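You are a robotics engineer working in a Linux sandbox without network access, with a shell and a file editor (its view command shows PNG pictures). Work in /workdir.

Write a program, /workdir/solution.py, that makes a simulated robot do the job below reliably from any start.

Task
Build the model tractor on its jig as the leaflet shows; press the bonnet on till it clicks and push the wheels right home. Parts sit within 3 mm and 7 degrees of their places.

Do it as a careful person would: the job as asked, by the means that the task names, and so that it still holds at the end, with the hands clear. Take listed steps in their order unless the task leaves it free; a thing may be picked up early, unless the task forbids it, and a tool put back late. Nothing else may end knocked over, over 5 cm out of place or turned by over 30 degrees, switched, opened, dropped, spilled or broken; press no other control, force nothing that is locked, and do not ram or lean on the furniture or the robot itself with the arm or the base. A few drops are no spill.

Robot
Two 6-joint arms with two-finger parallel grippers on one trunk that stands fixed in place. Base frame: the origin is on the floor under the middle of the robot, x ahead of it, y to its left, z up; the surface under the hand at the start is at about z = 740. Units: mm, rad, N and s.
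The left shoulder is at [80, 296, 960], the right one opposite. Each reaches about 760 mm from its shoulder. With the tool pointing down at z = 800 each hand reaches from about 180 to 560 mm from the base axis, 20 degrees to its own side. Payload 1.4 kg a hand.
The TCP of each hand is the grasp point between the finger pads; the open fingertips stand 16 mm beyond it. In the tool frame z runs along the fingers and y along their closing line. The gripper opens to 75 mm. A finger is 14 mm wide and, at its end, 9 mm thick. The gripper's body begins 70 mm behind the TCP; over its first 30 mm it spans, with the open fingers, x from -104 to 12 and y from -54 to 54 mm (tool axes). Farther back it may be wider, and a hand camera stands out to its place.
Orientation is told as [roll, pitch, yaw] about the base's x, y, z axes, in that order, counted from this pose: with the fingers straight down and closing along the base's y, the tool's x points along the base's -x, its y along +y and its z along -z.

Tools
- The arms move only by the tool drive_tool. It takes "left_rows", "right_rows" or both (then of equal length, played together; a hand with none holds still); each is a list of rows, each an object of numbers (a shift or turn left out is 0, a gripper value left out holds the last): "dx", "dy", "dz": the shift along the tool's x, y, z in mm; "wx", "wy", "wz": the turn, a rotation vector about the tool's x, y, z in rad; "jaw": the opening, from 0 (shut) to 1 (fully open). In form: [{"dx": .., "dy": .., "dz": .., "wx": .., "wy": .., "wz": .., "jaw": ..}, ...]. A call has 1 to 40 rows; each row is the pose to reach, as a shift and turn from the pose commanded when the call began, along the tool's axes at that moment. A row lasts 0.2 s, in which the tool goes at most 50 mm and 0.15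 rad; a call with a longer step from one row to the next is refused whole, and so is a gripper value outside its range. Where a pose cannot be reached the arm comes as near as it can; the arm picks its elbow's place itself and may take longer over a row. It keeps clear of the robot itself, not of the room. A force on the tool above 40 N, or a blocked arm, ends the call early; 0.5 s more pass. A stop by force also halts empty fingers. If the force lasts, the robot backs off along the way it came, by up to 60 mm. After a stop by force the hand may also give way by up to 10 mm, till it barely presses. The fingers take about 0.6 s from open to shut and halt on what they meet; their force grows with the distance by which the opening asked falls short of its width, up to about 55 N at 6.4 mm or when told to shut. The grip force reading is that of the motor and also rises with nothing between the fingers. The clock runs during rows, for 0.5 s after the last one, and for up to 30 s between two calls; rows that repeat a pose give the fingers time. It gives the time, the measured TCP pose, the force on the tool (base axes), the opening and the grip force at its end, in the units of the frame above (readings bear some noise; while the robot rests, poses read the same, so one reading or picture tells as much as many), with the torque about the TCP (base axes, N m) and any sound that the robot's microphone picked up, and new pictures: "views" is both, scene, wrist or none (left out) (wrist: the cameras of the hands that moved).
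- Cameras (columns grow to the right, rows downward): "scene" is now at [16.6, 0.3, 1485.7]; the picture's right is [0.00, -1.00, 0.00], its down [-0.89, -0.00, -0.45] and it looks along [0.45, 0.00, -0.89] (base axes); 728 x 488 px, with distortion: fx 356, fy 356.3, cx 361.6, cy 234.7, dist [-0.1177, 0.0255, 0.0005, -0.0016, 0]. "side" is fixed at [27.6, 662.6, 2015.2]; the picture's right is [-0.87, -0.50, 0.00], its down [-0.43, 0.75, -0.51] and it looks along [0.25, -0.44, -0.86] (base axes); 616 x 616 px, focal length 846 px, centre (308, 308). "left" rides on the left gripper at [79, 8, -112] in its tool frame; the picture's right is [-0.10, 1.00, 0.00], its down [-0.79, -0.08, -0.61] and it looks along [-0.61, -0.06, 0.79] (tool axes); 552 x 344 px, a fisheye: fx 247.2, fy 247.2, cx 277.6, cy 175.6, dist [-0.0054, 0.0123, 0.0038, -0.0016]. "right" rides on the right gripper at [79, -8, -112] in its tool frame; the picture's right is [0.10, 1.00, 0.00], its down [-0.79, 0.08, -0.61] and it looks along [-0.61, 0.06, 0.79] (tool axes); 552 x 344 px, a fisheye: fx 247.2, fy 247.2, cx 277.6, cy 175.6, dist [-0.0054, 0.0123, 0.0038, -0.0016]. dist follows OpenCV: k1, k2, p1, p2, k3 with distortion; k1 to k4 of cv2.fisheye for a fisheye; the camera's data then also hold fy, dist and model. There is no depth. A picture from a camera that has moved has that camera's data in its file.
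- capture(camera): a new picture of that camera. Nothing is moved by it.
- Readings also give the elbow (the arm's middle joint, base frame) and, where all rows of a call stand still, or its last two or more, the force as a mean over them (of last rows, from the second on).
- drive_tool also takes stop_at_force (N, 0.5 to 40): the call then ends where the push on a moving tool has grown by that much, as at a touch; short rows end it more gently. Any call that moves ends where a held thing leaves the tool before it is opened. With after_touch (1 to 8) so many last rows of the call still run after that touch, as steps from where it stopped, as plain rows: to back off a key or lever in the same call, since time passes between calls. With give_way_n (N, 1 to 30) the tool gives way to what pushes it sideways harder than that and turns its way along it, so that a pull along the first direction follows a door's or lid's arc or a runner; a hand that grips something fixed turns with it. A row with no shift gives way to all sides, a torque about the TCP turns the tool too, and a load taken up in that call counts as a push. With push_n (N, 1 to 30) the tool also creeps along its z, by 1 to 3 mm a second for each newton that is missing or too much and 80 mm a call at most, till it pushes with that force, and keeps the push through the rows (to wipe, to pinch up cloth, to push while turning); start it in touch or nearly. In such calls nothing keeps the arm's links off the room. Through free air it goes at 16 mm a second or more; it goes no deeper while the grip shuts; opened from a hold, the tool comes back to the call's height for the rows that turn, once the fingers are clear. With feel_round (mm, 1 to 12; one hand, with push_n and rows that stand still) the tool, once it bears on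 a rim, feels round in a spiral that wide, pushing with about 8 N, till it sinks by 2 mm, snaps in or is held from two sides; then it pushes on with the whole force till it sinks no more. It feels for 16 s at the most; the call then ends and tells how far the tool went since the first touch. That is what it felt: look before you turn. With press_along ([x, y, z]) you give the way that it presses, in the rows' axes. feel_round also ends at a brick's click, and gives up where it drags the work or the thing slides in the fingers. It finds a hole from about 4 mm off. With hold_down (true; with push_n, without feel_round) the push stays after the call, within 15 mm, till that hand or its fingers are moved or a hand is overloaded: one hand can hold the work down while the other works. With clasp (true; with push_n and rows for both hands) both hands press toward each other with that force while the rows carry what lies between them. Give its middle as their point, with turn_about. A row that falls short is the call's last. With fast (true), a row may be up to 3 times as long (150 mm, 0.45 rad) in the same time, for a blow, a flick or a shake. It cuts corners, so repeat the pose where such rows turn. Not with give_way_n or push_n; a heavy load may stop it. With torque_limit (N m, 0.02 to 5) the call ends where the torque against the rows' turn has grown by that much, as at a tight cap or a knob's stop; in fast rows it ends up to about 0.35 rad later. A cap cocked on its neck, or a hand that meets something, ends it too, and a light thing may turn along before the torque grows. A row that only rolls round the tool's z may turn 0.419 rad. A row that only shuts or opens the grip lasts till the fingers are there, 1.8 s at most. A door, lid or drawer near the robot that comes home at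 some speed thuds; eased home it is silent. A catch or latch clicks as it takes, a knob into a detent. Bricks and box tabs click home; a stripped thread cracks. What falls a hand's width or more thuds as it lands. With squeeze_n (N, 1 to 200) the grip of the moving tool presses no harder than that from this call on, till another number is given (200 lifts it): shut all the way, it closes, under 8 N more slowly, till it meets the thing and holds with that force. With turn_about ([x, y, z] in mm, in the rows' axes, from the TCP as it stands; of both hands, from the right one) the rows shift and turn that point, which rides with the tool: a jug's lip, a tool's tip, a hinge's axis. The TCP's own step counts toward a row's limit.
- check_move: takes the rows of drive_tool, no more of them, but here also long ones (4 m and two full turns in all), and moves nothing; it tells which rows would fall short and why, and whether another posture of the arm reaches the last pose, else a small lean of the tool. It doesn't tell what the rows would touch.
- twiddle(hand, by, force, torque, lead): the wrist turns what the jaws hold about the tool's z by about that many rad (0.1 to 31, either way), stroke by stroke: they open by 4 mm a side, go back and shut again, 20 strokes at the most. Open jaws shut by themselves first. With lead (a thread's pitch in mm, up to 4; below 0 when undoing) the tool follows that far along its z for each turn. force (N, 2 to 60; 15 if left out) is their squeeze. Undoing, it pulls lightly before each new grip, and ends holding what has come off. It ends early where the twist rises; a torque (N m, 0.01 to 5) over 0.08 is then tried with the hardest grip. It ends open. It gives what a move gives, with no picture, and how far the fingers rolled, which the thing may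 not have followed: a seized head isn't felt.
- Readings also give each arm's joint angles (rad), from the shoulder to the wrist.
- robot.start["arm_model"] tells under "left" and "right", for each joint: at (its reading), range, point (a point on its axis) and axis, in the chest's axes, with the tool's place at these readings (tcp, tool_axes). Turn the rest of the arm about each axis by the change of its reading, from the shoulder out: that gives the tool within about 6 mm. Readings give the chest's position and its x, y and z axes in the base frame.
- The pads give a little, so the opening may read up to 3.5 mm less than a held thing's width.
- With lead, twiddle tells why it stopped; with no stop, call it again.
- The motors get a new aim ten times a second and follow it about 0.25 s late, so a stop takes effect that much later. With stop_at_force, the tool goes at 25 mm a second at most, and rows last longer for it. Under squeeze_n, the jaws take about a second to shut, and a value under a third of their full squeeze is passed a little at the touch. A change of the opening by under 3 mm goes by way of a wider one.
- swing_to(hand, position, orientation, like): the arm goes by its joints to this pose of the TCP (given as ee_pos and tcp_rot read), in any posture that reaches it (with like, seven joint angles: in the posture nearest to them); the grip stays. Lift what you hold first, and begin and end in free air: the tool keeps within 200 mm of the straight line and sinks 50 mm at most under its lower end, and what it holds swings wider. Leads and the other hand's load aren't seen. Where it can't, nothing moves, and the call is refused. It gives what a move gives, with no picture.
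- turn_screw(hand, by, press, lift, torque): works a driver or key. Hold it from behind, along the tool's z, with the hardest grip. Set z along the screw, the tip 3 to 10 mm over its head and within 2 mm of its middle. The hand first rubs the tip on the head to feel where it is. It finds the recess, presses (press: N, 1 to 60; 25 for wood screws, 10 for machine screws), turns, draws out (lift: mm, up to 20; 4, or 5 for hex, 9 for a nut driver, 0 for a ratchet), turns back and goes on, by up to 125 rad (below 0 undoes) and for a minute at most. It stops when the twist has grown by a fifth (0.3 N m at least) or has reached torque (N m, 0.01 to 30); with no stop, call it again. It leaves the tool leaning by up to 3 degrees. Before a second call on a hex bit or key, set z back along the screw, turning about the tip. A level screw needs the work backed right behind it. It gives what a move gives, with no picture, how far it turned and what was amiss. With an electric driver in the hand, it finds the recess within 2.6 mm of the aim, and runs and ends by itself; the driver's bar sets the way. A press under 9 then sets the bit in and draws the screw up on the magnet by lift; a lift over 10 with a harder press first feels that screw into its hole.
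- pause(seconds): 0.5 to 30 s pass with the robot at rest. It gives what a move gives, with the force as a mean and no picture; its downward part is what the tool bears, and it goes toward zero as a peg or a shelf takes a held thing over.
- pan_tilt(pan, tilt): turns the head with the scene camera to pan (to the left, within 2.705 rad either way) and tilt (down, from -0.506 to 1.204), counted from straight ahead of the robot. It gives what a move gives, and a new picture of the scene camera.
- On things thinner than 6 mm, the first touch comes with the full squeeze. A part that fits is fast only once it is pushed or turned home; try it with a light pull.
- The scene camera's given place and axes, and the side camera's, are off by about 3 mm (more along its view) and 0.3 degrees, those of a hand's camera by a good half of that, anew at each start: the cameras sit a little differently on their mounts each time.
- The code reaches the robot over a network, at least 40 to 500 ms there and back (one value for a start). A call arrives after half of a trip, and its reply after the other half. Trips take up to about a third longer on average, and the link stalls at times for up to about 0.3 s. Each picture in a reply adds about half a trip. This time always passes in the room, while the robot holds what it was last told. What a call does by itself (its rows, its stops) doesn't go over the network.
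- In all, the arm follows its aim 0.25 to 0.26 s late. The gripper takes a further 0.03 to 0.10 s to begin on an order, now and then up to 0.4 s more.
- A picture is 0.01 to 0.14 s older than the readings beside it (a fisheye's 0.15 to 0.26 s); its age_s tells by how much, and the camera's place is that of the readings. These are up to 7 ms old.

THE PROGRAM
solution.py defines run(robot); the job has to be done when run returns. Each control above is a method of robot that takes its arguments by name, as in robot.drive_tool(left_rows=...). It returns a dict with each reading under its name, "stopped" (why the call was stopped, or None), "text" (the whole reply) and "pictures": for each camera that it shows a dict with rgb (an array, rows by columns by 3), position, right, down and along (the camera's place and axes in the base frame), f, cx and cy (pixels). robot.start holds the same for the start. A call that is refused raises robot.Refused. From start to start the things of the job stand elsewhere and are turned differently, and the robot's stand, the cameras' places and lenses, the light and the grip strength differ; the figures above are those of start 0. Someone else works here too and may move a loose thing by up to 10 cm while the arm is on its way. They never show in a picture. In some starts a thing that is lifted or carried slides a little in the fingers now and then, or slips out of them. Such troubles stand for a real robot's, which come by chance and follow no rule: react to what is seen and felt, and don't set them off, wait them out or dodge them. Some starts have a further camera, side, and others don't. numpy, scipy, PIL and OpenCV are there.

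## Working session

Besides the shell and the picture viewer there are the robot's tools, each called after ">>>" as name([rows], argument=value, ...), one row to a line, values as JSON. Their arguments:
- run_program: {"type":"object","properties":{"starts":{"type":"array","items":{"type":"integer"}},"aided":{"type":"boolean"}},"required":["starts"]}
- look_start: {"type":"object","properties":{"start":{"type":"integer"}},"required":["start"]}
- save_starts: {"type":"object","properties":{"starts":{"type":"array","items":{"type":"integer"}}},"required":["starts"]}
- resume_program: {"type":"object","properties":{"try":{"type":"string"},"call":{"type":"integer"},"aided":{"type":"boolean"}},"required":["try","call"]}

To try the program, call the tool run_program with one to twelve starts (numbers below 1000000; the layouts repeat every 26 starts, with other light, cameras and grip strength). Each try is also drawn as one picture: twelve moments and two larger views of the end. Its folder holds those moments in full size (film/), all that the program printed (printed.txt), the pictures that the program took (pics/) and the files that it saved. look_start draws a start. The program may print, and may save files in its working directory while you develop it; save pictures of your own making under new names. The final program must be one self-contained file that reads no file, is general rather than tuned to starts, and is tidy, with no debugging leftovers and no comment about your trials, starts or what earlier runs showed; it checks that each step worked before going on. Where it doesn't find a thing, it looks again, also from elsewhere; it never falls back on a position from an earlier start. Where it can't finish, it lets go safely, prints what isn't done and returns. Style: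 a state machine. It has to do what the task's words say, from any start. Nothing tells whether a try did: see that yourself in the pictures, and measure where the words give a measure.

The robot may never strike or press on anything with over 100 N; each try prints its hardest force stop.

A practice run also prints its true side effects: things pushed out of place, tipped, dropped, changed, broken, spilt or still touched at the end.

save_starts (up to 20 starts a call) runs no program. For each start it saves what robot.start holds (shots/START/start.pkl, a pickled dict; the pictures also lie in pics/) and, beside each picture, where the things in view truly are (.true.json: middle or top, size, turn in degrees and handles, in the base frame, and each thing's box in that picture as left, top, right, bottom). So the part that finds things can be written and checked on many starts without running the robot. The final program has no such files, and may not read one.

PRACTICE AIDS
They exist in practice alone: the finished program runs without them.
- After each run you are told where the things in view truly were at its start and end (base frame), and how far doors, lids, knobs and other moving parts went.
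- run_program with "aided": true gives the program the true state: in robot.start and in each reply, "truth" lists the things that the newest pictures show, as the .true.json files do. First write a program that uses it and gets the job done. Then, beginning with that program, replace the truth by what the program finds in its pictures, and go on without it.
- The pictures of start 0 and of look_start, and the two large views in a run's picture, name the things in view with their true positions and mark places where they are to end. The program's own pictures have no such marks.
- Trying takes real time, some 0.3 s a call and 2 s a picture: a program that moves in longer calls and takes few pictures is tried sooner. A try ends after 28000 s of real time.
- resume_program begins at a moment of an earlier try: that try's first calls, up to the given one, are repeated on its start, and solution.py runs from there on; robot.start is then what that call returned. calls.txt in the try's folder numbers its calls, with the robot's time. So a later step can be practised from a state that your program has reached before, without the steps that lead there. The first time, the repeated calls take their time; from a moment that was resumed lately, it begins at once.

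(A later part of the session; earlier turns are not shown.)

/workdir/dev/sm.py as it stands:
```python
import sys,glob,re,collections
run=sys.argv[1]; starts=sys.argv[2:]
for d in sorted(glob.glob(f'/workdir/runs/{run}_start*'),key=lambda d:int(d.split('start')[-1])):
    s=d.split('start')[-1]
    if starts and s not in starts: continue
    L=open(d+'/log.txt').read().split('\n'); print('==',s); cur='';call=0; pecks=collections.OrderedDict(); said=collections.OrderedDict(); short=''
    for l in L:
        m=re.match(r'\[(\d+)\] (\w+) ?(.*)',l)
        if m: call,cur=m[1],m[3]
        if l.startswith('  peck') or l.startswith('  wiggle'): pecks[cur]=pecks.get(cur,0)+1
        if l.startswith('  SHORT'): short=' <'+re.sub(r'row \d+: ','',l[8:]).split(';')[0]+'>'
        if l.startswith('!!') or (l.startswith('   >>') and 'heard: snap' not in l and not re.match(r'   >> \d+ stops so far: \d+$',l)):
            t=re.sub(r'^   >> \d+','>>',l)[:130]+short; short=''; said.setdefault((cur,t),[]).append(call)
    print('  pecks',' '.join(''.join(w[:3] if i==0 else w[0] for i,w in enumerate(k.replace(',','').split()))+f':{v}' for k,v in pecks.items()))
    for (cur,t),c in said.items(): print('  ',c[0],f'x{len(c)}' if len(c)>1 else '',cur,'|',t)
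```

>>> run_program(starts=[4,5,7,8,9,11,12,13,14,25], aided=true)

```text
start 4: the program ran to its end; ended at 1367 s after 722 calls; force stops 0; side effects: none; picture: runs/033_start4/film.png
truly, at the start (base frame, mm): engine block middle [520.0, -40.0, 765.0], turned -131.0 degrees; radiator middle [323.0, -71.0, 770.0], turned 50.0 degrees; exhaust stack middle [475.0, 160.0, 776.0], turned -90.0 degrees; steering wheel middle [474.0, 229.0, 756.0], turned 91.0 degrees; tractor seat middle [448.0, 350.0, 759.0], turned -49.0 degrees; mudguard middle [552.0, 60.0, 759.0], turned -42.0 degrees; big rear wheel middle [340.0, -190.0, 791.0], turned -90.0 degrees; small front wheel middle [555.0, -135.0, 774.0], turned -90.0 degrees; mudguard middle [490.0, -180.0, 759.0], turned -115.0 degrees; big rear wheel middle [440.0, -250.0, 791.0], turned -90.0 degrees; small front wheel middle [555.0, -230.0, 774.0], turned -90.0 degrees; bonnet middle [355.0, 159.0, 766.0], turned 88.0 degrees; tractor chassis middle [420.0, 0.0, 816.0], turned -90.0 degrees; tractor kit board middle [455.0, 0.0, 769.0], turned -90.0 degrees
truly, at the end (base frame, mm): engine block middle [420.0, 40.0, 811.0], turned -90.0 degrees; radiator middle [420.0, 81.0, 816.0], turned 90.0 degrees; exhaust stack middle [421.0, 62.0, 870.0], turned -123.0 degrees; steering wheel middle [420.0, -16.0, 850.0], turned 16.0 degrees; tractor seat middle [421.0, -56.0, 833.0], turned -90.0 degrees; mudguard middle [458.0, -55.0, 829.0], turned -90.0 degrees; big rear wheel middle [374.0, -55.0, 800.0], turned -90.0 degrees; small front wheel middle [380.0, 70.0, 782.0], turned -90.0 degrees; mudguard middle [384.0, -55.0, 829.0], turned 90.0 degrees; big rear wheel middle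 [468.0, -55.0, 800.0], turned -90.0 degrees; small front wheel middle [461.0, 70.0, 782.0], turned -90.0 degrees; bonnet middle [420.0, 45.0, 838.0], turned -90.0 degrees
the tractor is built
rss 304 cpu 214

start 5: the program ran to its end; ended at 1163 s after 675 calls; force stops 0; side effects: none; picture: runs/033_start5/film.png
truly, at the start (base frame, mm): engine block middle [418.0, 339.0, 755.0], turned 23.0 degrees; radiator middle [541.0, 284.0, 770.0], turned -174.0 degrees; exhaust stack middle [475.0, 160.0, 776.0], turned -90.0 degrees; steering wheel middle [528.0, 230.0, 756.0], turned -47.0 degrees; tractor seat middle [294.0, 347.0, 753.0], turned 118.0 degrees; mudguard middle [615.0, -201.0, 760.0], turned 43.0 degrees; big rear wheel middle [340.0, -190.0, 791.0], turned -90.0 degrees; small front wheel middle [555.0, -135.0, 774.0], turned -90.0 degrees; mudguard middle [331.0, 41.0, 759.0], turned 98.0 degrees; big rear wheel middle [440.0, -250.0, 791.0], turned -90.0 degrees; small front wheel middle [555.0, -230.0, 774.0], turned -90.0 degrees; bonnet middle [405.0, 206.0, 766.0], turned -90.0 degrees; tractor chassis middle [420.0, 0.0, 816.0], turned -90.0 degrees; tractor kit board middle [455.0, 0.0, 769.0], turned -90.0 degrees
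truly, at the end (base frame, mm): engine block middle [421.0, 40.0, 811.0], turned -90.0 degrees; radiator middle [421.0, 81.0, 816.0], turned 90.0 degrees; exhaust stack middle [421.0, 62.0, 870.0], turned -101.0 degrees; steering wheel middle [421.0, -16.0, 850.0], turned -90.0 degrees; tractor seat middle [421.0, -56.0, 833.0], turned -90.0 degrees; mudguard middle [384.0, -55.0, 829.0], turned 90.0 degrees; big rear wheel middle [374.0, -55.0, 800.0], turned -90.0 degrees; small front wheel middle [380.0, 70.0, 782.0], turned -89.0 degrees; mudguard middle [458.0, -55.0, 829.0], turned -90.0 degrees; big rear wheel middle [468.0, -54.0, 800.0], turned -89.0 degrees; small front wheel middle [461.0, 71.0, 782.0], turned -90.0 degrees; bonnet middle [420.0, 45.0, 838.0], turned -90.0 degrees
the tractor is built
rss 314 cpu 180

start 7: the program ran to its end; ended at 1487 s after 768 calls; force stops 0; side effects: none; picture: runs/033_start7/film.png
truly, at the start (base frame, mm): engine block middle [305.0, -10.0, 765.0], turned -74.0 degrees; radiator middle [559.0, 198.0, 770.0], turned 89.0 degrees; exhaust stack middle [475.0, 60.0, 776.0], turned -90.0 degrees; steering wheel middle [438.0, 254.0, 746.0], turned 173.0 degrees; tractor seat middle [518.0, 96.0, 769.0], turned 144.0 degrees; mudguard middle [553.0, 7.0, 757.0], turned -25.0 degrees; big rear wheel middle [340.0, -290.0, 791.0], turned -90.0 degrees; small front wheel middle [555.0, -235.0, 774.0], turned -90.0 degrees; mudguard middle [308.0, -58.0, 759.0], turned -174.0 degrees; big rear wheel middle [440.0, -350.0, 791.0], turned -90.0 degrees; small front wheel middle [555.0, -330.0, 774.0], turned -90.0 degrees; bonnet middle [405.0, 106.0, 766.0], turned -90.0 degrees;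 tractor chassis middle [420.0, -100.0, 816.0], turned -90.0 degrees; tractor kit board middle [455.0, -100.0, 769.0], turned -90.0 degrees
truly, at the end (base frame, mm): engine block middle [420.0, -60.0, 811.0], turned -90.0 degrees; radiator middle [420.0, -19.0, 816.0], turned 90.0 degrees; exhaust stack middle [419.0, -38.0, 870.0], turned -169.0 degrees; steering wheel middle [421.0, -116.0, 850.0], turned 144.0 degrees; tractor seat middle [421.0, -156.0, 833.0], turned -90.0 degrees; mudguard middle [384.0, -154.0, 829.0], turned 90.0 degrees; big rear wheel middle [374.0, -155.0, 800.0], turned -90.0 degrees; small front wheel middle [462.0, -29.0, 782.0], turned -90.0 degrees; mudguard middle [457.0, -155.0, 829.0], turned -90.0 degrees; big rear wheel middle [468.0, -154.0, 800.0], turned -90.0 degrees; small front wheel middle [380.0, -30.0, 782.0], turned -90.0 degrees; bonnet middle [420.0, -55.0, 838.0], turned -90.0 degrees; tractor chassis middle [421.0, -100.0, 816.0], turned -90.0 degrees
the bonnet is not right home
the tractor is built
rss 326 cpu 241

start 8: the program ran to its end; ended at 528 s after 273 calls; force stops 1, the hardest at 40 N; side effects: none; picture: runs/033_start8/film.png
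truly, at the start (base frame, mm): engine block middle [511.0, -18.0, 765.0], turned 61.0 degrees; radiator middle [420.0, 295.0, 770.0], turned 170.0 degrees; exhaust stack middle [425.0, 210.0, 776.0], turned -90.0 degrees; steering wheel middle [455.0, 415.0, 746.0], turned 43.0 degrees; tractor seat middle [502.0, 307.0, 769.0], turned -119.0 degrees; mudguard middle [532.0, 211.0, 759.0], turned -177.0 degrees; big rear wheel middle [290.0, -140.0, 791.0], turned -90.0 degrees; small front wheel middle [505.0, -85.0, 774.0], turned -90.0 degrees; mudguard middle [441.0, -213.0, 755.0], turned -91.0 degrees; big rear wheel middle [390.0, -200.0, 791.0], turned -90.0 degrees; small front wheel middle [505.0, -180.0, 774.0], turned -90.0 degrees; bonnet middle [355.0, 256.0, 766.0], turned -90.0 degrees; tractor chassis middle [370.0, 50.0, 816.0], turned -90.0 degrees; tractor kit board middle [405.0, 50.0, 769.0], turned -90.0 degrees
truly, at the end (base frame, mm): engine block middle [371.0, 89.0, 811.0], turned 90.0 degrees; radiator middle [370.0, 123.0, 817.0], turned 90.0 degrees; exhaust stack middle [425.0, 210.0, 776.0], turned -90.0 degrees; steering wheel middle [455.0, 415.0, 746.0], turned 43.0 degrees; tractor seat middle [502.0, 307.0, 769.0], turned -119.0 degrees; mudguard middle [532.0, 211.0, 759.0], turned -177.0 degrees; big rear wheel middle [290.0, -140.0, 792.0], turned -90.0 degrees; small front wheel middle [505.0, -85.0, 774.0], turned -90.0 degrees; mudguard middle [441.0, -213.0, 755.0], turned -91.0 degrees; big rear wheel middle [390.0, -200.0, 792.0], turned -90.0 degrees; small front wheel middle [505.0, -180.0, 774.0], turned -90.0 degrees; bonnet middle [371.0, 152.0, 796.0], turned -90.0 degrees; tractor chassis middle [370.0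, 50.0, 816.0], turned -90.0 degrees; tractor kit board middle [405.0, 50.0, 769.0], turned -90.0 degrees; tractor leaflet middle [719.0, 50.0, 873.0], turned -88.0 degrees
SKIP bonnet
not done: exhaust; seat; steering wheel; mudguard, right; mudguard, left; front wheel, right; front wheel, left; rear wheel, right; rear wheel, left
rss 296 cpu 45

start 9: the program ran to its end; ended at 1304 s after 750 calls; force stops 0; side effects: none; picture: runs/033_start9/film.png
truly, at the start (base frame, mm): engine block middle [445.0, 376.0, 761.0], turned 87.0 degrees; radiator middle [540.0, 344.0, 770.0], turned 43.0 degrees; exhaust stack middle [475.0, 210.0, 776.0], turned -90.0 degrees; steering wheel middle [366.0, 399.0, 746.0], turned -40.0 degrees; tractor seat middle [273.0, 244.0, 759.0], turned 97.0 degrees; mudguard middle [449.0, 299.0, 759.0], turned 164.0 degrees; big rear wheel middle [340.0, -140.0, 791.0], turned -90.0 degrees; small front wheel middle [555.0, -85.0, 774.0], turned -90.0 degrees; mudguard middle [554.0, 15.0, 759.0], turned 20.0 degrees; big rear wheel middle [440.0, -200.0, 791.0], turned -90.0 degrees; small front wheel middle [555.0, -180.0, 774.0], turned -90.0 degrees; bonnet middle [355.0, 253.0, 766.0], turned -114.0 degrees; tractor chassis middle [420.0, 50.0, 816.0], turned -90.0 degrees; tractor kit board middle [455.0, 50.0, 769.0], turned -90.0 degrees
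truly, at the end (base frame, mm): engine block middle [421.0, 90.0, 811.0], turned -90.0 degrees; radiator middle [420.0, 131.0, 816.0], turned -90.0 degrees; exhaust stack middle [422.0, 112.0, 870.0], turned 48.0 degrees; steering wheel middle [421.0, 34.0, 850.0], turned -87.0 degrees; tractor seat middle [422.0, -6.0, 833.0], turned -90.0 degrees; mudguard middle [458.0, -5.0, 829.0], turned -90.0 degrees; big rear wheel middle [374.0, -5.0, 800.0], turned -90.0 degrees; small front wheel middle [461.0, 121.0, 782.0], turned -90.0 degrees; mudguard middle [385.0, -5.0, 829.0], turned 90.0 degrees; big rear wheel middle [469.0, -4.0, 800.0], turned -90.0 degrees; small front wheel middle [380.0, 120.0, 782.0], turned -90.0 degrees; bonnet middle [421.0, 95.0, 838.0], turned -89.0 degrees
the tractor is built
rss 284 cpu 200

start 11: the program ran to its end; ended at 1424 s after 722 calls; force stops 0; side effects: none; picture: runs/033_start11/film.png
truly, at the start (base frame, mm): engine block middle [253.0, 255.0, 765.0], turned -34.0 degrees; radiator middle [342.0, 443.0, 760.0], turned -31.0 degrees; exhaust stack middle [425.0, 260.0, 776.0], turned -90.0 degrees; steering wheel middle [474.0, 367.0, 756.0], turned -38.0 degrees; tractor seat middle [539.0, 350.0, 769.0], turned -156.0 degrees; mudguard middle [479.0, 151.0, 759.0], turned -164.0 degrees; big rear wheel middle [290.0, -90.0, 791.0], turned -90.0 degrees; small front wheel middle [505.0, -35.0, 774.0], turned -90.0 degrees; mudguard middle [230.0, 103.0, 756.0], turned -108.0 degrees; big rear wheel middle [390.0, -150.0, 791.0], turned -90.0 degrees; small front wheel middle [505.0, -130.0, 774.0], turned -90.0 degrees; bonnet middle [345.0, 346.0, 766.0], turned -74.0 degrees
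truly, at the end (base frame, mm): engine block middle [370.0, 140.0, 811.0], turned 90.0 degrees; radiator middle [370.0, 181.0, 816.0], turned -90.0 degrees; exhaust stack middle [371.0, 162.0, 870.0], turned -90.0 degrees; steering wheel middle [370.0, 84.0, 850.0], turned -85.0 degrees; tractor seat middle [370.0, 44.0, 833.0], turned -90.0 degrees; mudguard middle [407.0, 46.0, 829.0], turned -90.0 degrees; big rear wheel middle [324.0, 45.0, 800.0], turned -90.0 degrees; small front wheel middle [411.0, 171.0, 782.0], turned -90.0 degrees; mudguard middle [334.0, 45.0, 829.0], turned 90.0 degrees; big rear wheel middle [418.0, 46.0, 800.0], turned 90.0 degrees; small front wheel middle [329.0, 170.0, 782.0], turned -94.0 degrees; bonnet middle [370.0, 145.0, 838.0], turned -90.0 degrees; tractor chassis middle [370.0, 100.0, 816.0], turned -90.0 degrees
the tractor is built
rss 297 cpu 219

start 12: the program ran to its end; ended at 1725 s after 806 calls; force stops 0; side effects: none; picture: runs/033_start12/film.png
truly, at the start (base frame, mm): engine block middle [496.0, 246.0, 765.0], turned 114.0 degrees; radiator middle [392.0, 350.0, 752.0], turned 17.0 degrees; exhaust stack middle [475.0, 160.0, 776.0], turned -90.0 degrees; steering wheel middle [452.0, 379.0, 746.0], turned 19.0 degrees; tractor seat middle [609.0, 233.0, 769.0], turned 81.0 degrees; mudguard middle [311.0, 249.0, 759.0], turned 92.0 degrees; big rear wheel middle [340.0, -190.0, 791.0], turned -90.0 degrees; small front wheel middle [555.0, -135.0, 774.0], turned -90.0 degrees; mudguard middle [497.0, -135.0, 759.0], turned -167.0 degrees; big rear wheel middle [440.0, -250.0, 791.0], turned -90.0 degrees; small front wheel middle [555.0, -230.0, 774.0], turned -90.0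 degrees; bonnet middle [414.0, 229.0, 766.0], turned 34.0 degrees
truly, at the end (base frame, mm): engine block middle [420.0, 40.0, 811.0], turned 90.0 degrees; radiator middle [420.0, 81.0, 816.0], turned -90.0 degrees; exhaust stack middle [419.0, 62.0, 870.0], turned -140.0 degrees; steering wheel middle [421.0, -16.0, 850.0], turned -88.0 degrees; tractor seat middle [421.0, -56.0, 833.0], turned -90.0 degrees; mudguard middle [458.0, -54.0, 829.0], turned -90.0 degrees; big rear wheel middle [374.0, -55.0, 800.0], turned -90.0 degrees; small front wheel middle [380.0, 70.0, 782.0], turned -90.0 degrees; mudguard middle [385.0, -55.0, 829.0], turned 90.0 degrees; big rear wheel middle [468.0, -54.0, 800.0], turned -90.0 degrees; small front wheel middle [462.0, 71.0, 782.0], turned -90.0 degrees; bonnet middle [421.0, 45.0, 838.0], turned -90.0 degrees
the tractor is built
rss 316 cpu 209

start 13: the program ran to its end; ended at 2281 s after 1022 calls; force stops 0; side effects: none; picture: runs/033_start13/film.png
truly, at the start (base frame, mm): engine block middle [479.0, 328.0, 761.0], turned 59.0 degrees; radiator middle [349.0, 183.0, 770.0], turned 176.0 degrees; exhaust stack middle [525.0, 160.0, 776.0], turned -90.0 degrees; steering wheel middle [573.0, 176.0, 756.0], turned 20.0 degrees; tractor seat middle [565.0, 119.0, 769.0], turned 150.0 degrees; mudguard middle [348.0, 7.0, 759.0], turned 113.0 degrees; big rear wheel middle [390.0, -190.0, 791.0], turned -90.0 degrees; small front wheel middle [605.0, -135.0, 774.0], turned -90.0 degrees; mudguard middle [563.0, 323.0, 757.0], turned -78.0 degrees; big rear wheel middle [490.0, -250.0, 791.0], turned -90.0 degrees; small front wheel middle [605.0, -230.0, 774.0], turned -90.0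 degrees; bonnet middle [472.0, 157.0, 766.0], turned 107.0 degrees; tractor chassis middle [470.0, 0.0, 816.0], turned -90.0 degrees; tractor kit board middle [505.0, 0.0, 769.0], turned -90.0 degrees
truly, at the end (base frame, mm): engine block middle [471.0, 40.0, 811.0], turned 90.0 degrees; radiator middle [470.0, 82.0, 816.0], turned 90.0 degrees; exhaust stack middle [469.0, 62.0, 870.0], turned 146.0 degrees; steering wheel middle [471.0, -16.0, 850.0], turned 32.0 degrees; tractor seat middle [471.0, -56.0, 833.0], turned -90.0 degrees; mudguard middle [434.0, -55.0, 829.0], turned 90.0 degrees; big rear wheel middle [424.0, -55.0, 800.0], turned -90.0 degrees; small front wheel middle [511.0, 71.0, 782.0], turned 90.0 degrees; mudguard middle [508.0, -54.0, 829.0], turned -90.0 degrees; big rear wheel middle [518.0, -54.0, 800.0], turned -90.0 degrees; small front wheel middle [429.0, 70.0, 782.0], turned -89.0 degrees; bonnet middle [470.0, 45.0, 838.0], turned -90.0 degrees
the tractor is built
rss 311 cpu 284

start 14: the program ran to its end; ended at 1126 s after 626 calls; force stops 0; side effects: none; picture: runs/033_start14/film.png
truly, at the start (base frame, mm): engine block middle [504.0, 332.0, 761.0], turned 127.0 degrees; radiator middle [408.0, 248.0, 770.0], turned 177.0 degrees; exhaust stack middle [475.0, 160.0, 776.0], turned -90.0 degrees; steering wheel middle [530.0, 246.0, 756.0], turned -151.0 degrees; tractor seat middle [393.0, 335.0, 759.0], turned -148.0 degrees; mudguard middle [531.0, 169.0, 759.0], turned 12.0 degrees; big rear wheel middle [340.0, -190.0, 791.0], turned -90.0 degrees; small front wheel middle [555.0, -135.0, 774.0], turned -90.0 degrees; mudguard middle [307.0, 95.0, 759.0], turned 120.0 degrees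; big rear wheel middle [440.0, -250.0, 791.0], turned -90.0 degrees; small front wheel middle [555.0, -230.0, 774.0], turned -90.0 degrees; bonnet middle [394.0, 165.0, 766.0], turned 25.0 degrees; tractor chassis middle [420.0, 0.0, 816.0], turned -90.0 degrees; tractor kit board middle [455.0, 0.0, 769.0], turned -90.0 degrees
truly, at the end (base frame, mm): engine block middle [420.0, 39.0, 811.0], turned 90.0 degrees; radiator middle [420.0, 81.0, 816.0], turned 90.0 degrees; exhaust stack middle [421.0, 61.0, 870.0], turned -147.0 degrees; steering wheel middle [421.0, -17.0, 850.0], turned 152.0 degrees; tractor seat middle [421.0, -57.0, 833.0], turned -90.0 degrees; mudguard middle [457.0, -55.0, 829.0], turned -90.0 degrees; big rear wheel middle [374.0, -56.0, 800.0], turned -90.0 degrees; small front wheel middle [461.0, 70.0, 782.0], turned -90.0 degrees; mudguard middle [384.0, -56.0, 829.0], turned 90.0 degrees; big rear wheel middle [468.0, -55.0, 800.0], turned 91.0 degrees; small front wheel middle [379.0, 69.0, 782.0], turned -90.0 degrees; bonnet middle [420.0, 44.0, 838.0], turned -90.0 degrees
the tractor is built
rss 308 cpu 171

start 25: the program ran to its end; ended at 1627 s after 872 calls; force stops 0; side effects: none; picture: runs/033_start25/film.png
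truly, at the start (base frame, mm): engine block middle [403.0, 199.0, 765.0], turned -173.0 degrees; radiator middle [599.0, 342.0, 770.0], turned 125.0 degrees; exhaust stack middle [575.0, 210.0, 776.0], turned -90.0 degrees; steering wheel middle [548.0, 337.0, 756.0], turned -15.0 degrees; tractor seat middle [697.0, 204.0, 769.0], turned 178.0 degrees; mudguard middle [409.0, 18.0, 759.0], turned -169.0 degrees; big rear wheel middle [440.0, -140.0, 791.0], turned -90.0 degrees; small front wheel middle [655.0, -85.0, 774.0], turned -90.0 degrees; mudguard middle [522.0, 174.0, 759.0], turned -11.0 degrees; big rear wheel middle [540.0, -200.0, 791.0], turned -90.0 degrees; small front wheel middle [655.0, -180.0, 774.0], turned -90.0 degrees; bonnet middle [505.0, 256.0, 766.0], turned -90.0 degrees
truly, at the end (base frame, mm): engine block middle [525.0, 91.0, 811.0], turned -90.0 degrees; radiator middle [525.0, 131.0, 816.0], turned 90.0 degrees; exhaust stack middle [524.0, 113.0, 870.0], turned -103.0 degrees; steering wheel middle [525.0, 35.0, 850.0], turned -92.0 degrees; tractor seat middle [525.0, -6.0, 833.0], turned -90.0 degrees; mudguard middle [562.0, -4.0, 829.0], turned -90.0 degrees; big rear wheel middle [478.0, -4.0, 800.0], turned -90.0 degrees; small front wheel middle [566.0, 120.0, 782.0], turned -90.0 degrees; mudguard middle [488.0, -4.0, 829.0], turned 90.0 degrees; big rear wheel middle [572.0, -5.0, 800.0], turned -90.0 degrees; small front wheel middle [484.0, 121.0, 782.0], turned -90.0 degrees; bonnet middle [525.0, 96.0, 838.0], turned -90.0 degrees
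the tractor is built
rss 309 cpu 208
```

```bash
cd /workdir; pkill -f "mem.log" ; python3 dev/sm.py 033; wc -l src/*
```

```text
== 4
  pecks rad:1 eng:2 bon:4 exh:1 sea:1 stew:1 mudr:2 mudl:1 frowr:9 frowl:2 reawr:1 reawl:1
   166  bonnet | !! enter: the left arm cannot go that way <the arm would meet the other arm>
   502  front wheel, right | !! enter: the right hand is at the end of its reach <the arm would meet the other arm>
   718   | !! the tractor is built
   718   | !! rss 304 cpu 214
== 5
  pecks rad:1 eng:2 bon:2 exh:2 sea:1 stew:1 mudr:1 mudl:2 frowr:2 frowl:1 reawr:1 reawl:3
   671   | !! the tractor is built
   671   | !! rss 314 cpu 180
== 7
  pecks rad:2 eng:2 bon:2 exh:2 sea:2 stew:5 mudr:2 mudl:2 frowr:4 frowl:2 reawr:2 reawl:2
   192  bonnet | >> heard: pop
   198  bonnet | !! the bonnet is not right home
   763   | !! the tractor is built
   763   | !! rss 326 cpu 241
== 8
  pecks rad:1 eng:1 bon:3
   141  bonnet | >> stops so far: 1, the hardest at 40 N | stopped in row 1 (left hand): the force on the tool passed its limit at 40 N (the readin
   141  bonnet | !! take: the left hand was stopped in row 1 (left hand): the force on the tool passed its limit at 40 N (the readings are from aft
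   148  bonnet | >> stops so far: 1, the hardest at 40 N
   194  bonnet | !! push_home: the bonnet has missed its slot
   223  bonnet | !! enter: the bonnet does not go in
   244  bonnet | !! put_down: the left arm cannot go that way <joint 6 at its end (1 is at the shoulder)>
   254 x7 bonnet | !! choose: the left arm cannot go that way <joint 6 at its end (1 is at the shoulder)>
   261  bonnet | !! SKIP bonnet
   261 x11 exhaust | !! choose: the left arm cannot go that way <joint 6 at its end (1 is at the shoulder)>
   272  exhaust | !! not done: exhaust; seat; steering wheel; mudguard, right; mudguard, left; front wheel, right; front wheel, left; rear wheel, ri <joint 6 at its end (1 is at the shoulder)>
   272  exhaust | !! rss 296 cpu 45
== 9
  pecks rad:1 eng:2 bon:2 exh:2 sea:2 stew:1 mudr:12 mudl:2 frowr:1 frowl:2 reawr:1 reawl:1
   388  mudguard, right | !! enter: the mudguard does not go in
   746   | !! the tractor is built
   746   | !! rss 284 cpu 200
== 11
  pecks rad:1 eng:1 bon:6 exh:2 sea:3 stew:2 mudr:2 mudl:1 frowr:1 frowl:1 reawr:1 reawl:8
   164  bonnet | !! push_home: the bonnet has missed its slot
   720   | !! the tractor is built <the arm would meet the other arm>
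   720   | !! rss 297 cpu 219
== 12
  pecks rad:2 eng:1 bon:1 exh:2 sea:1 stew:1 mudr:1 mudl:2 frowr:3 frowl:2 reawr:2 reawl:25
   656  rear wheel, left | !! enter: the rear wheel does not go in
   802   | !! the tractor is built
   802   | !! rss 316 cpu 209
== 13
  pecks rad:4 eng:6 bon:1 exh:7 sea:2 stew:2 mudr:1 mudl:2 frowr:21 frowl:2 reawr:2 reawl:2
   110 x2 engine | !! enter: the engine is not in the hand as it should be <the arm would meet the other arm>
   342  exhaust | !! push_home: the exhaust has missed its slot
   390  seat | !! take: the left hand is at the end of its reach
   393  seat | !! recover: the left hand is at the end of its reach
   590  mudguard, left | !! take: the left hand has not got the mudguard as meant
   725  front wheel, right | !! enter: the front wheel does not go in
   1018   | !! the tractor is built
   1018   | !! rss 311 cpu 284
== 14
  pecks rad:1 eng:1 bon:2 exh:1 sea:1 stew:2 mudr:2 mudl:1 frowr:1 frowl:1 reawr:1 reawl:1
   622   | !! the tractor is built <the arm would meet the robot's body>
   622   | !! rss 308 cpu 171
== 25
  pecks rad:2 eng:1 bon:1 exh:3 sea:3 stew:1 mudr:2 mudl:2 frowr:3 frowl:2 reawr:1 reawl:3
   71  radiator | !! push_home: the chassis is not where it was
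   287  seat | !! take: the seat is not in the hand as it should be
   329  seat | !! push_home: the seat is not in the hand as it should be
   508  mudguard, left | !! take: the left hand does not get to its place
   527  mudguard, left | !! examine: the mudguard is not where it seemed to be
   766  rear wheel, right | !! enter: the right hand is at the end of its reach
   868   | !! the tractor is built
   868   | !! rss 309 cpu 208
    17 src/00_head.py
   124 src/10_geometry.py
    92 src/20_kinematics.py
    72 src/25_calibration.py
   188 src/30_mat.py
   178 src/40_shape.py
    96 src/45_models.py
    23 src/47_slots.py
   147 src/50_sight.py
   189 src/52_search.py
   104 src/55_world.py
   168 src/60_arm.py
   333 src/65_cell.py
   178 src/68_survey.py
   372 src/70_plan.py
   175 src/80_hands.py
   148 src/85_fitting.py
   216 src/90_job.py
  2820 total
```

```bash
cd /workdir; cat src/90_job.py src/85_fitting.py
```

```text
# ----------------------------------------------------------------------------------------------
# The job as a state machine: each state does one step, checks it, and names the state to follow
# ----------------------------------------------------------------------------------------------
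SETBACKS_PER_STEP, REPAIRS_PER_PART = 10, 3


class Job:
    def __init__(self, robot):
        self.cell = Cell(robot)
        self.survey, self.hands = Survey(self.cell), Hands(self.cell)
        self.todo, self.repairs, self.setbacks = list(SLOTS), [], 0
        self.ready = self.clearing = False
        self.part = self.step = self.fitting = None

    def advance(self, state):
        try:
            return getattr(self, state)()
        except (Setback, self.cell.robot.Refused) as trouble:
            print(f'{state}: {trouble}')
            self.setbacks += 1
            return 'recover' if self.setbacks <= SETBACKS_PER_STEP else 'give_up'

    def settle(self):
        """The arms have done what they were at."""
        for arm in self.cell.arms:
            arm.aim = arm.retreat = None

    def reopen(self, thing):
        """Puts a fitted part back at the head of the list, unless it was seen to often enough."""
        if self.repairs.count(thing.slot.name) >= REPAIRS_PER_PART:
            return False
        self.repairs.append(thing.slot.name)
        self.todo, self.part, thing.slot = [thing.slot, *self.todo], thing, None
        return True

    def set_up(self):
        cell, survey = self.cell, self.survey
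        for arm in cell.arms:
            cell.follow(arm, [arm.home], 32)
        survey.find_board()
        survey.take_stock()
        for arm in cell.arms:
            survey.calibrate(arm)
        survey.find_chassis()
        self.ready = True
        return 'choose'

    def choose(self):
        cell, self.clearing = self.cell, False
        bonnet = cell.thing('bonnet')
        if bonnet.slot and not cell.latched and self.reopen(bonnet):
            return 'grip_again'
        if not self.todo:
            return 'inspect'
        self.survey.take_stock()
        parts = [thing for thing in cell.loose() if thing.kind == self.todo[0].kind]
        found = [thing for thing in parts if thing.place is not None]
        if not found:
            self.survey.search(parts[0])
            return 'choose'
        self.part = min(found, key=lambda thing: len(found) > 1 and Plan(cell, thing, self.todo[0]).price)
        return 'plan' if self.part.examined else 'examine'

    def examine(self):
        self.survey.examine(self.part)
        return 'plan'

    def plan(self):
        cell, part = self.cell, self.part
        self.settle()
        if self.clearing:
            self.step = easiest_rest(cell, part) if part.hand else easiest_take(cell, part, EZ * LIFT)
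        else:
            self.step = Plan(cell, part, self.todo[0]).step
        if self.step:
            return self.step.kind
        if self.clearing:
            return 'give_up'
        self.setbacks += 1
        return 'make_room' if self.setbacks <= SETBACKS_PER_STEP else 'give_up'

    def make_room(self):
        """No grasp will do: the part, or a neighbour in its way, is set down elsewhere; or the part is nudged."""
        cell, part = self.cell, self.part
        self.clearing = True
        if part.hand:
            return 'plan'
        neighbours = [thing for thing in cell.loose() if thing is not part and thing.place is not None]
        for thing in sorted(neighbours, key=lambda thing: size(thing.middle - part.middle))[:4]:
            place, thing.place = thing.place, None
            helps, thing.place = Plan(cell, part, self.todo[0]).step, place
            if helps:
                self.part = thing
                return 'plan' if thing.examined else 'examine'
        if part.kind not in HOLDERS:
            self.step = easiest_take(cell, part, EZ * LIFT) or easiest_nudge(cell, part)
            if self.step:
                return self.step.kind
        part.examined = False
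        raise Setback(f'no grasp takes the {part.kind} to its place')

    def nudge(self):
        self.hands.nudge(self.part, self.step)
        self.clearing = False
        return 'examine'

    def take(self):
        self.hands.take(self.part, self.step)
        return 'plan'

    def hand_over(self):
        self.hands.hand_over(self.part, self.step)
        return 'plan'

    def put_down(self):
        self.hands.put_down(self.part, self.step.place)
        self.survey.examine(self.part)
        return 'choose' if self.clearing else 'plan'

    def insert(self):
        self.fitting = Fitting(self.hands, self.part, self.todo[0], self.step.place)
        self.fitting.approach()
        return 'enter'

    def enter(self):
        self.fitting.enter()
        return 'push_home'

    def push_home(self):
        self.fitting.push_home()
        return 'release'

    def release(self):
        self.hands.let_go(self.part)
        if self.survey.seating(self.part, self.todo[0], self.fitting.look()) == 'home':
            return 'tick_off'
        return 'check'

    def check(self):
        """A closer look at a part that may or may not be in its slot."""
        part, slot = self.part, self.todo[0]
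        pts = cube(self.cell.slot_pose(slot)[0][:3, 3], 15)
        views = self.survey.look_over(pts, ((0.3, -0.7, -0.7), (0.3, 0.7, -0.7)))
        verdict = self.survey.seating(part, slot, views)
        if verdict == 'away':
            part.forget()
            raise Setback(f'the {part.kind} is not in its slot')
        return 'tick_off' if verdict == 'home' or self.repairs.count(slot.name) >= REPAIRS_PER_PART else 'grip_again'

    def grip_again(self):
        cell, part, slot = self.cell, self.part, self.todo[0]
        print(f'the {part.kind} is not right home')
        self.repairs.append(slot.name)
        step = easiest_take(cell, part, cell.slot_pose(slot)[1])
        if step is None:
            return 'tick_off'
        self.hands.grip(part, step)
        self.fitting = Fitting(self.hands, part, slot, cell.nearest_seat(slot, part.pose))
        return 'push_home'

    def tick_off(self):
        self.settle()
        self.part.slot, self.part, self.setbacks = self.todo.pop(0), None, 0
        return 'choose'

    def inspect(self):
        """Looks the whole tractor over, and sees again to a part that has come out of place."""
        views = self.survey.look_over(cube((0, 0, 30), 70), ((0.7, 0, -0.7), (0, -0.7, -0.7), (0, 0.7, -0.7)))
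        amiss = [thing for thing in self.cell.things[1:] if thing.slot and not thing.slot.covered
                 and (self.survey.seating(thing, thing.slot, views) != 'home' or thing.slot.clicks > self.cell.latched)]
        if any(self.reopen(thing) for thing in amiss):
            return 'check'
        self.todo = [thing.slot for thing in amiss]
        return 'finish'

    def recover(self):
        cell, part = self.cell, self.part
        for arm in cell.arms:
            self.hands.withdraw(arm)
        if not self.ready:
            return 'set_up'
        cell.place_base(cell.chassis, pose())
        if part and part.hand:
            self.clearing |= not self.hands.finds_grip(part)
            cell.park(*cell.arms)
            cell.look_from_head()
            return 'plan'
        if part and part.place is not None and not part.examined:
            slot = self.todo[0]
            if apart(part.place, cell.slot_pose(slot)[0])[0] < slot.depth + 25:
                return 'check'
            if part.overview is None:
                part.forget()
        return 'choose'

    def give_up(self):
        """Sets down what is held, where it can."""
        for arm in self.cell.arms:
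            with suppress(Setback, self.cell.robot.Refused):
                self.hands.withdraw(arm)
                held = self.cell.held_by(arm)
                step = held and easiest_rest(self.cell, held)
                if step:
                    self.hands.put_down(held, step.place)
        return 'finish'

    def finish(self):
        with suppress(Setback, self.cell.robot.Refused):
            self.cell.park(*self.cell.arms)
        print('not done: ' + '; '.join(slot.name for slot in self.todo) if self.todo else 'the tractor is built')


def run(robot):
    job, state = Job(robot), 'set_up'
    while state:
        state = job.advance(state)
# ----------------------------------------------------------------------------------------------
# Fitting a held part into its slot: short strokes, each aimed by what both hands' cameras show
# ----------------------------------------------------------------------------------------------
class Search:
    """Odds for where a hole truly lies, across the way in, from where the pictures put it."""

    STEP = 0.15

    def __init__(self, way_out):
        first = unit(np.cross(way_out, EY))
        a, b = np.mgrid[-22:23, -22:23] * self.STEP
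        self.places = a[..., None] * first + b[..., None] * np.cross(way_out, first)
        self.odds = (1 + (a * a + b * b) / 0.6) ** -2.2

    def missed_at(self, place):
        self.odds *= 0.15 + 0.85 / (1 + np.exp(np.minimum((0.7 - size(self.places - place)) / 0.12, 50)))

    @property
    def best(self):
        return self.places.reshape(-1, 3)[ndimage.gaussian_filter(self.odds, 0.65 / self.STEP, mode='constant').argmax()]


class Fitting:
    def __init__(self, hands, thing, slot, seat):
        self.hands, self.cell, self.thing, self.slot = hands, hands.cell, thing, slot
        self.arm, self.eyes, self.base_share = thing.hand, [thing.hand], 1.0
        self.turn, self.goal = inv(self.cell.slot_pose(slot)[0]) @ seat, seat
        reachable = [hover for hover in HOVERS if self.arm.links_for(self.tool_at(slot.depth + hover))[1] > 0.06]
        self.hover = max(reachable, default=min(HOVERS))

    @property
    def way_out(self):
        return self.cell.slot_pose(self.slot)[1]

    @property
    def seat(self):
        """The chosen one of the poses, all alike, in which the part sits in its slot."""
        return self.cell.slot_pose(self.slot)[0] @ self.turn

    def nose(self, T):
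        return apply(T, -self.slot.nose * self.way_out @ self.seat[:3, :3])

    def offset(self):
        """How far the part's nose is from home: along the way out, and across it."""
        off = self.nose(self.thing.pose) - self.nose(self.seat)
        return off @ self.way_out, off - self.way_out * (off @ self.way_out)

    def entered(self):
        height, aside = self.offset()
        return height < self.slot.depth - 2.2 and size(aside) < (3 if height > self.slot.depth - 6 else 4.5)

    def tool_at(self, height, aside=0.0):
        return shifted(self.goal, self.way_out * height + aside) @ inv(self.thing.grip)

    @property
    def given_way(self):
        """Whether the chassis leans under the push; it will right itself, so the goal stays."""
        return apart(self.seat, self.goal)[1] > 2.5

    def look(self):
        """New views from the hands, and from them the pose of what the part goes onto."""
        views = [self.cell.look(arm) for arm in self.eyes]
        self.base_share = self.cell.follow_base(self.cell.thing(self.slot.on), views)
        return views

    def watch(self, arriving=False):
        views = self.look()
        if self.base_share < FAIR_SHARE - 0.07:
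            raise Setback(f'the {self.slot.on} is not where it was')
        if arriving or not self.given_way:
            self.goal = self.seat
        share = self.hands.measure_grip(self.thing, views, arriving)
        if share < FAIR_SHARE and not arriving:
            share = self.hands.measure_grip(self.thing, views, True)
        if share < FAIR_SHARE:
            raise Setback(f'the {self.thing.kind} is not in the hand as it should be')
        return share

    def post_observer(self):
        """Puts the other hand where it sees the part's leading side from a new direction, if it can."""
        cell, arm, thing, way_out, tool = self.cell, self.arm, self.thing, self.way_out, self.tool_at(0)
        skin = apply(shifted(self.seat, way_out * (self.slot.depth + 3)), thing.shape.skin)
        leading = skin[np.argsort(skin @ way_out)[:len(skin) // 2]]
        own = unit(leading.mean(0) - apply(arm.tool, arm.mount[:3, 3]))
        swept = [body for T in (tool, backed(tool)) for body in arm.bodies(arm.links_for(T)[0])]
        with suppress(Setback):
            self.eyes = [arm, cell.go_to_see([cell.other(arm)], leading[::len(leading) // 25], cell.bodies(thing),
                                             lambda d: 2 * np.abs(d @ own) + 1.5 * (d @ way_out) ** 2, 150, 330, swept)]

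    def approach(self):
        cell, arm = self.cell, self.arm
        cell.park(cell.other(arm))
        arm.aim = self.tool_at(0)
        cell.travel(arm, arm.links_for(self.tool_at(self.slot.depth + self.hover))[0])
        self.post_observer()
        self.watch(arriving=True)

    def enter(self):
        """Brings the part's nose into the mouth of its slot."""
        cell, arm, depth, way_out = self.cell, self.arm, self.slot.depth, self.way_out
        arm.retreat = SimpleNamespace(tool=arm.tool, opening=open_for(self.thing.width))
        stroke, search = cell.stroke(arm, self.tool_at(depth + 5), way_out, self.hover - 5, 8.5), Search(way_out)
        cell.strike(stroke, stroke.goal)
        arm.learn_lags(stroke.ways)
        share = self.watch()
        bias = gap(stroke.goal, arm.tool)
        note('  hover', off(self.thing.pose, self.seat), '%.2f' % share, 'bias', bias[:3], np.degrees(bias[3:]), 'base %.2f' % self.base_share, show(cell.chassis.pose), len(self.eyes))
        for strokes in range(2, 12):
            aim = nudged(self.tool_at(depth - 3.5, search.best), -bias)
            cell.strike(stroke, aim)
            share = self.watch()
            height, aside = self.offset()
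            note('  peck', search.best, '%.1f' % (height - depth), aside, off(self.thing.pose, self.seat), '%.2f %.2f' % (share, self.base_share), cell.robot.file)
            if size(aside) > 9 or height > depth + 12:
                break
            if self.entered():
                return
            miss = gap(aim, arm.tool)[:3] - bias[:3]
            bias[:3] += (miss - way_out * (miss @ way_out)) / min(strokes, 3)
            if size(aside - search.best) < 1.7 and not self.given_way and self.wiggles_in((search.best - aside) / 2):
                return
            search.missed_at(aside)
        raise Setback(f'the {self.thing.kind} does not go in')

    def wiggles_in(self, toward):
        """Wiggles the part on the mouth of its slot, for as long as it sinks."""
        for _ in range(3):
            height = self.offset()[0]
            self.cell.wiggle(self.arm, shifted(self.arm.tool, toward - 5.5 * self.way_out), self.way_out)
            share = self.watch()
            note('  wiggle %.1f' % (self.offset()[0] - self.slot.depth), self.offset()[1], '%.2f %.2f' % (share, self.base_share), show(self.cell.chassis.pose))
            if self.entered() or self.given_way or self.offset()[0] > height - 0.8 or size(self.offset()[1]) > 3:
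                break
            toward = 0
        return self.entered()

    def push_home(self):
        cell, slot, correction = self.cell, self.slot, np.zeros(3)
        for force in slot.forces:
            reply = cell.press(self.arm, self.tool_at(0, correction), self.nose(self.thing.pose), -self.way_out * force)
            share = self.watch()
            note('  pressed %.0f' % force, off(self.thing.pose, self.seat), '%.2f' % share, reply[self.arm.side + '_force'], 'base', show(cell.chassis.pose), cell.robot.file)
            height, aside = self.offset()
            if size(aside) > 5:
                raise Setback(f'the {self.thing.kind} has missed its slot')
            if height < 0.8 and (cell.latched or not slot.clicks):
                return
            correction -= 0.8 * aside
```

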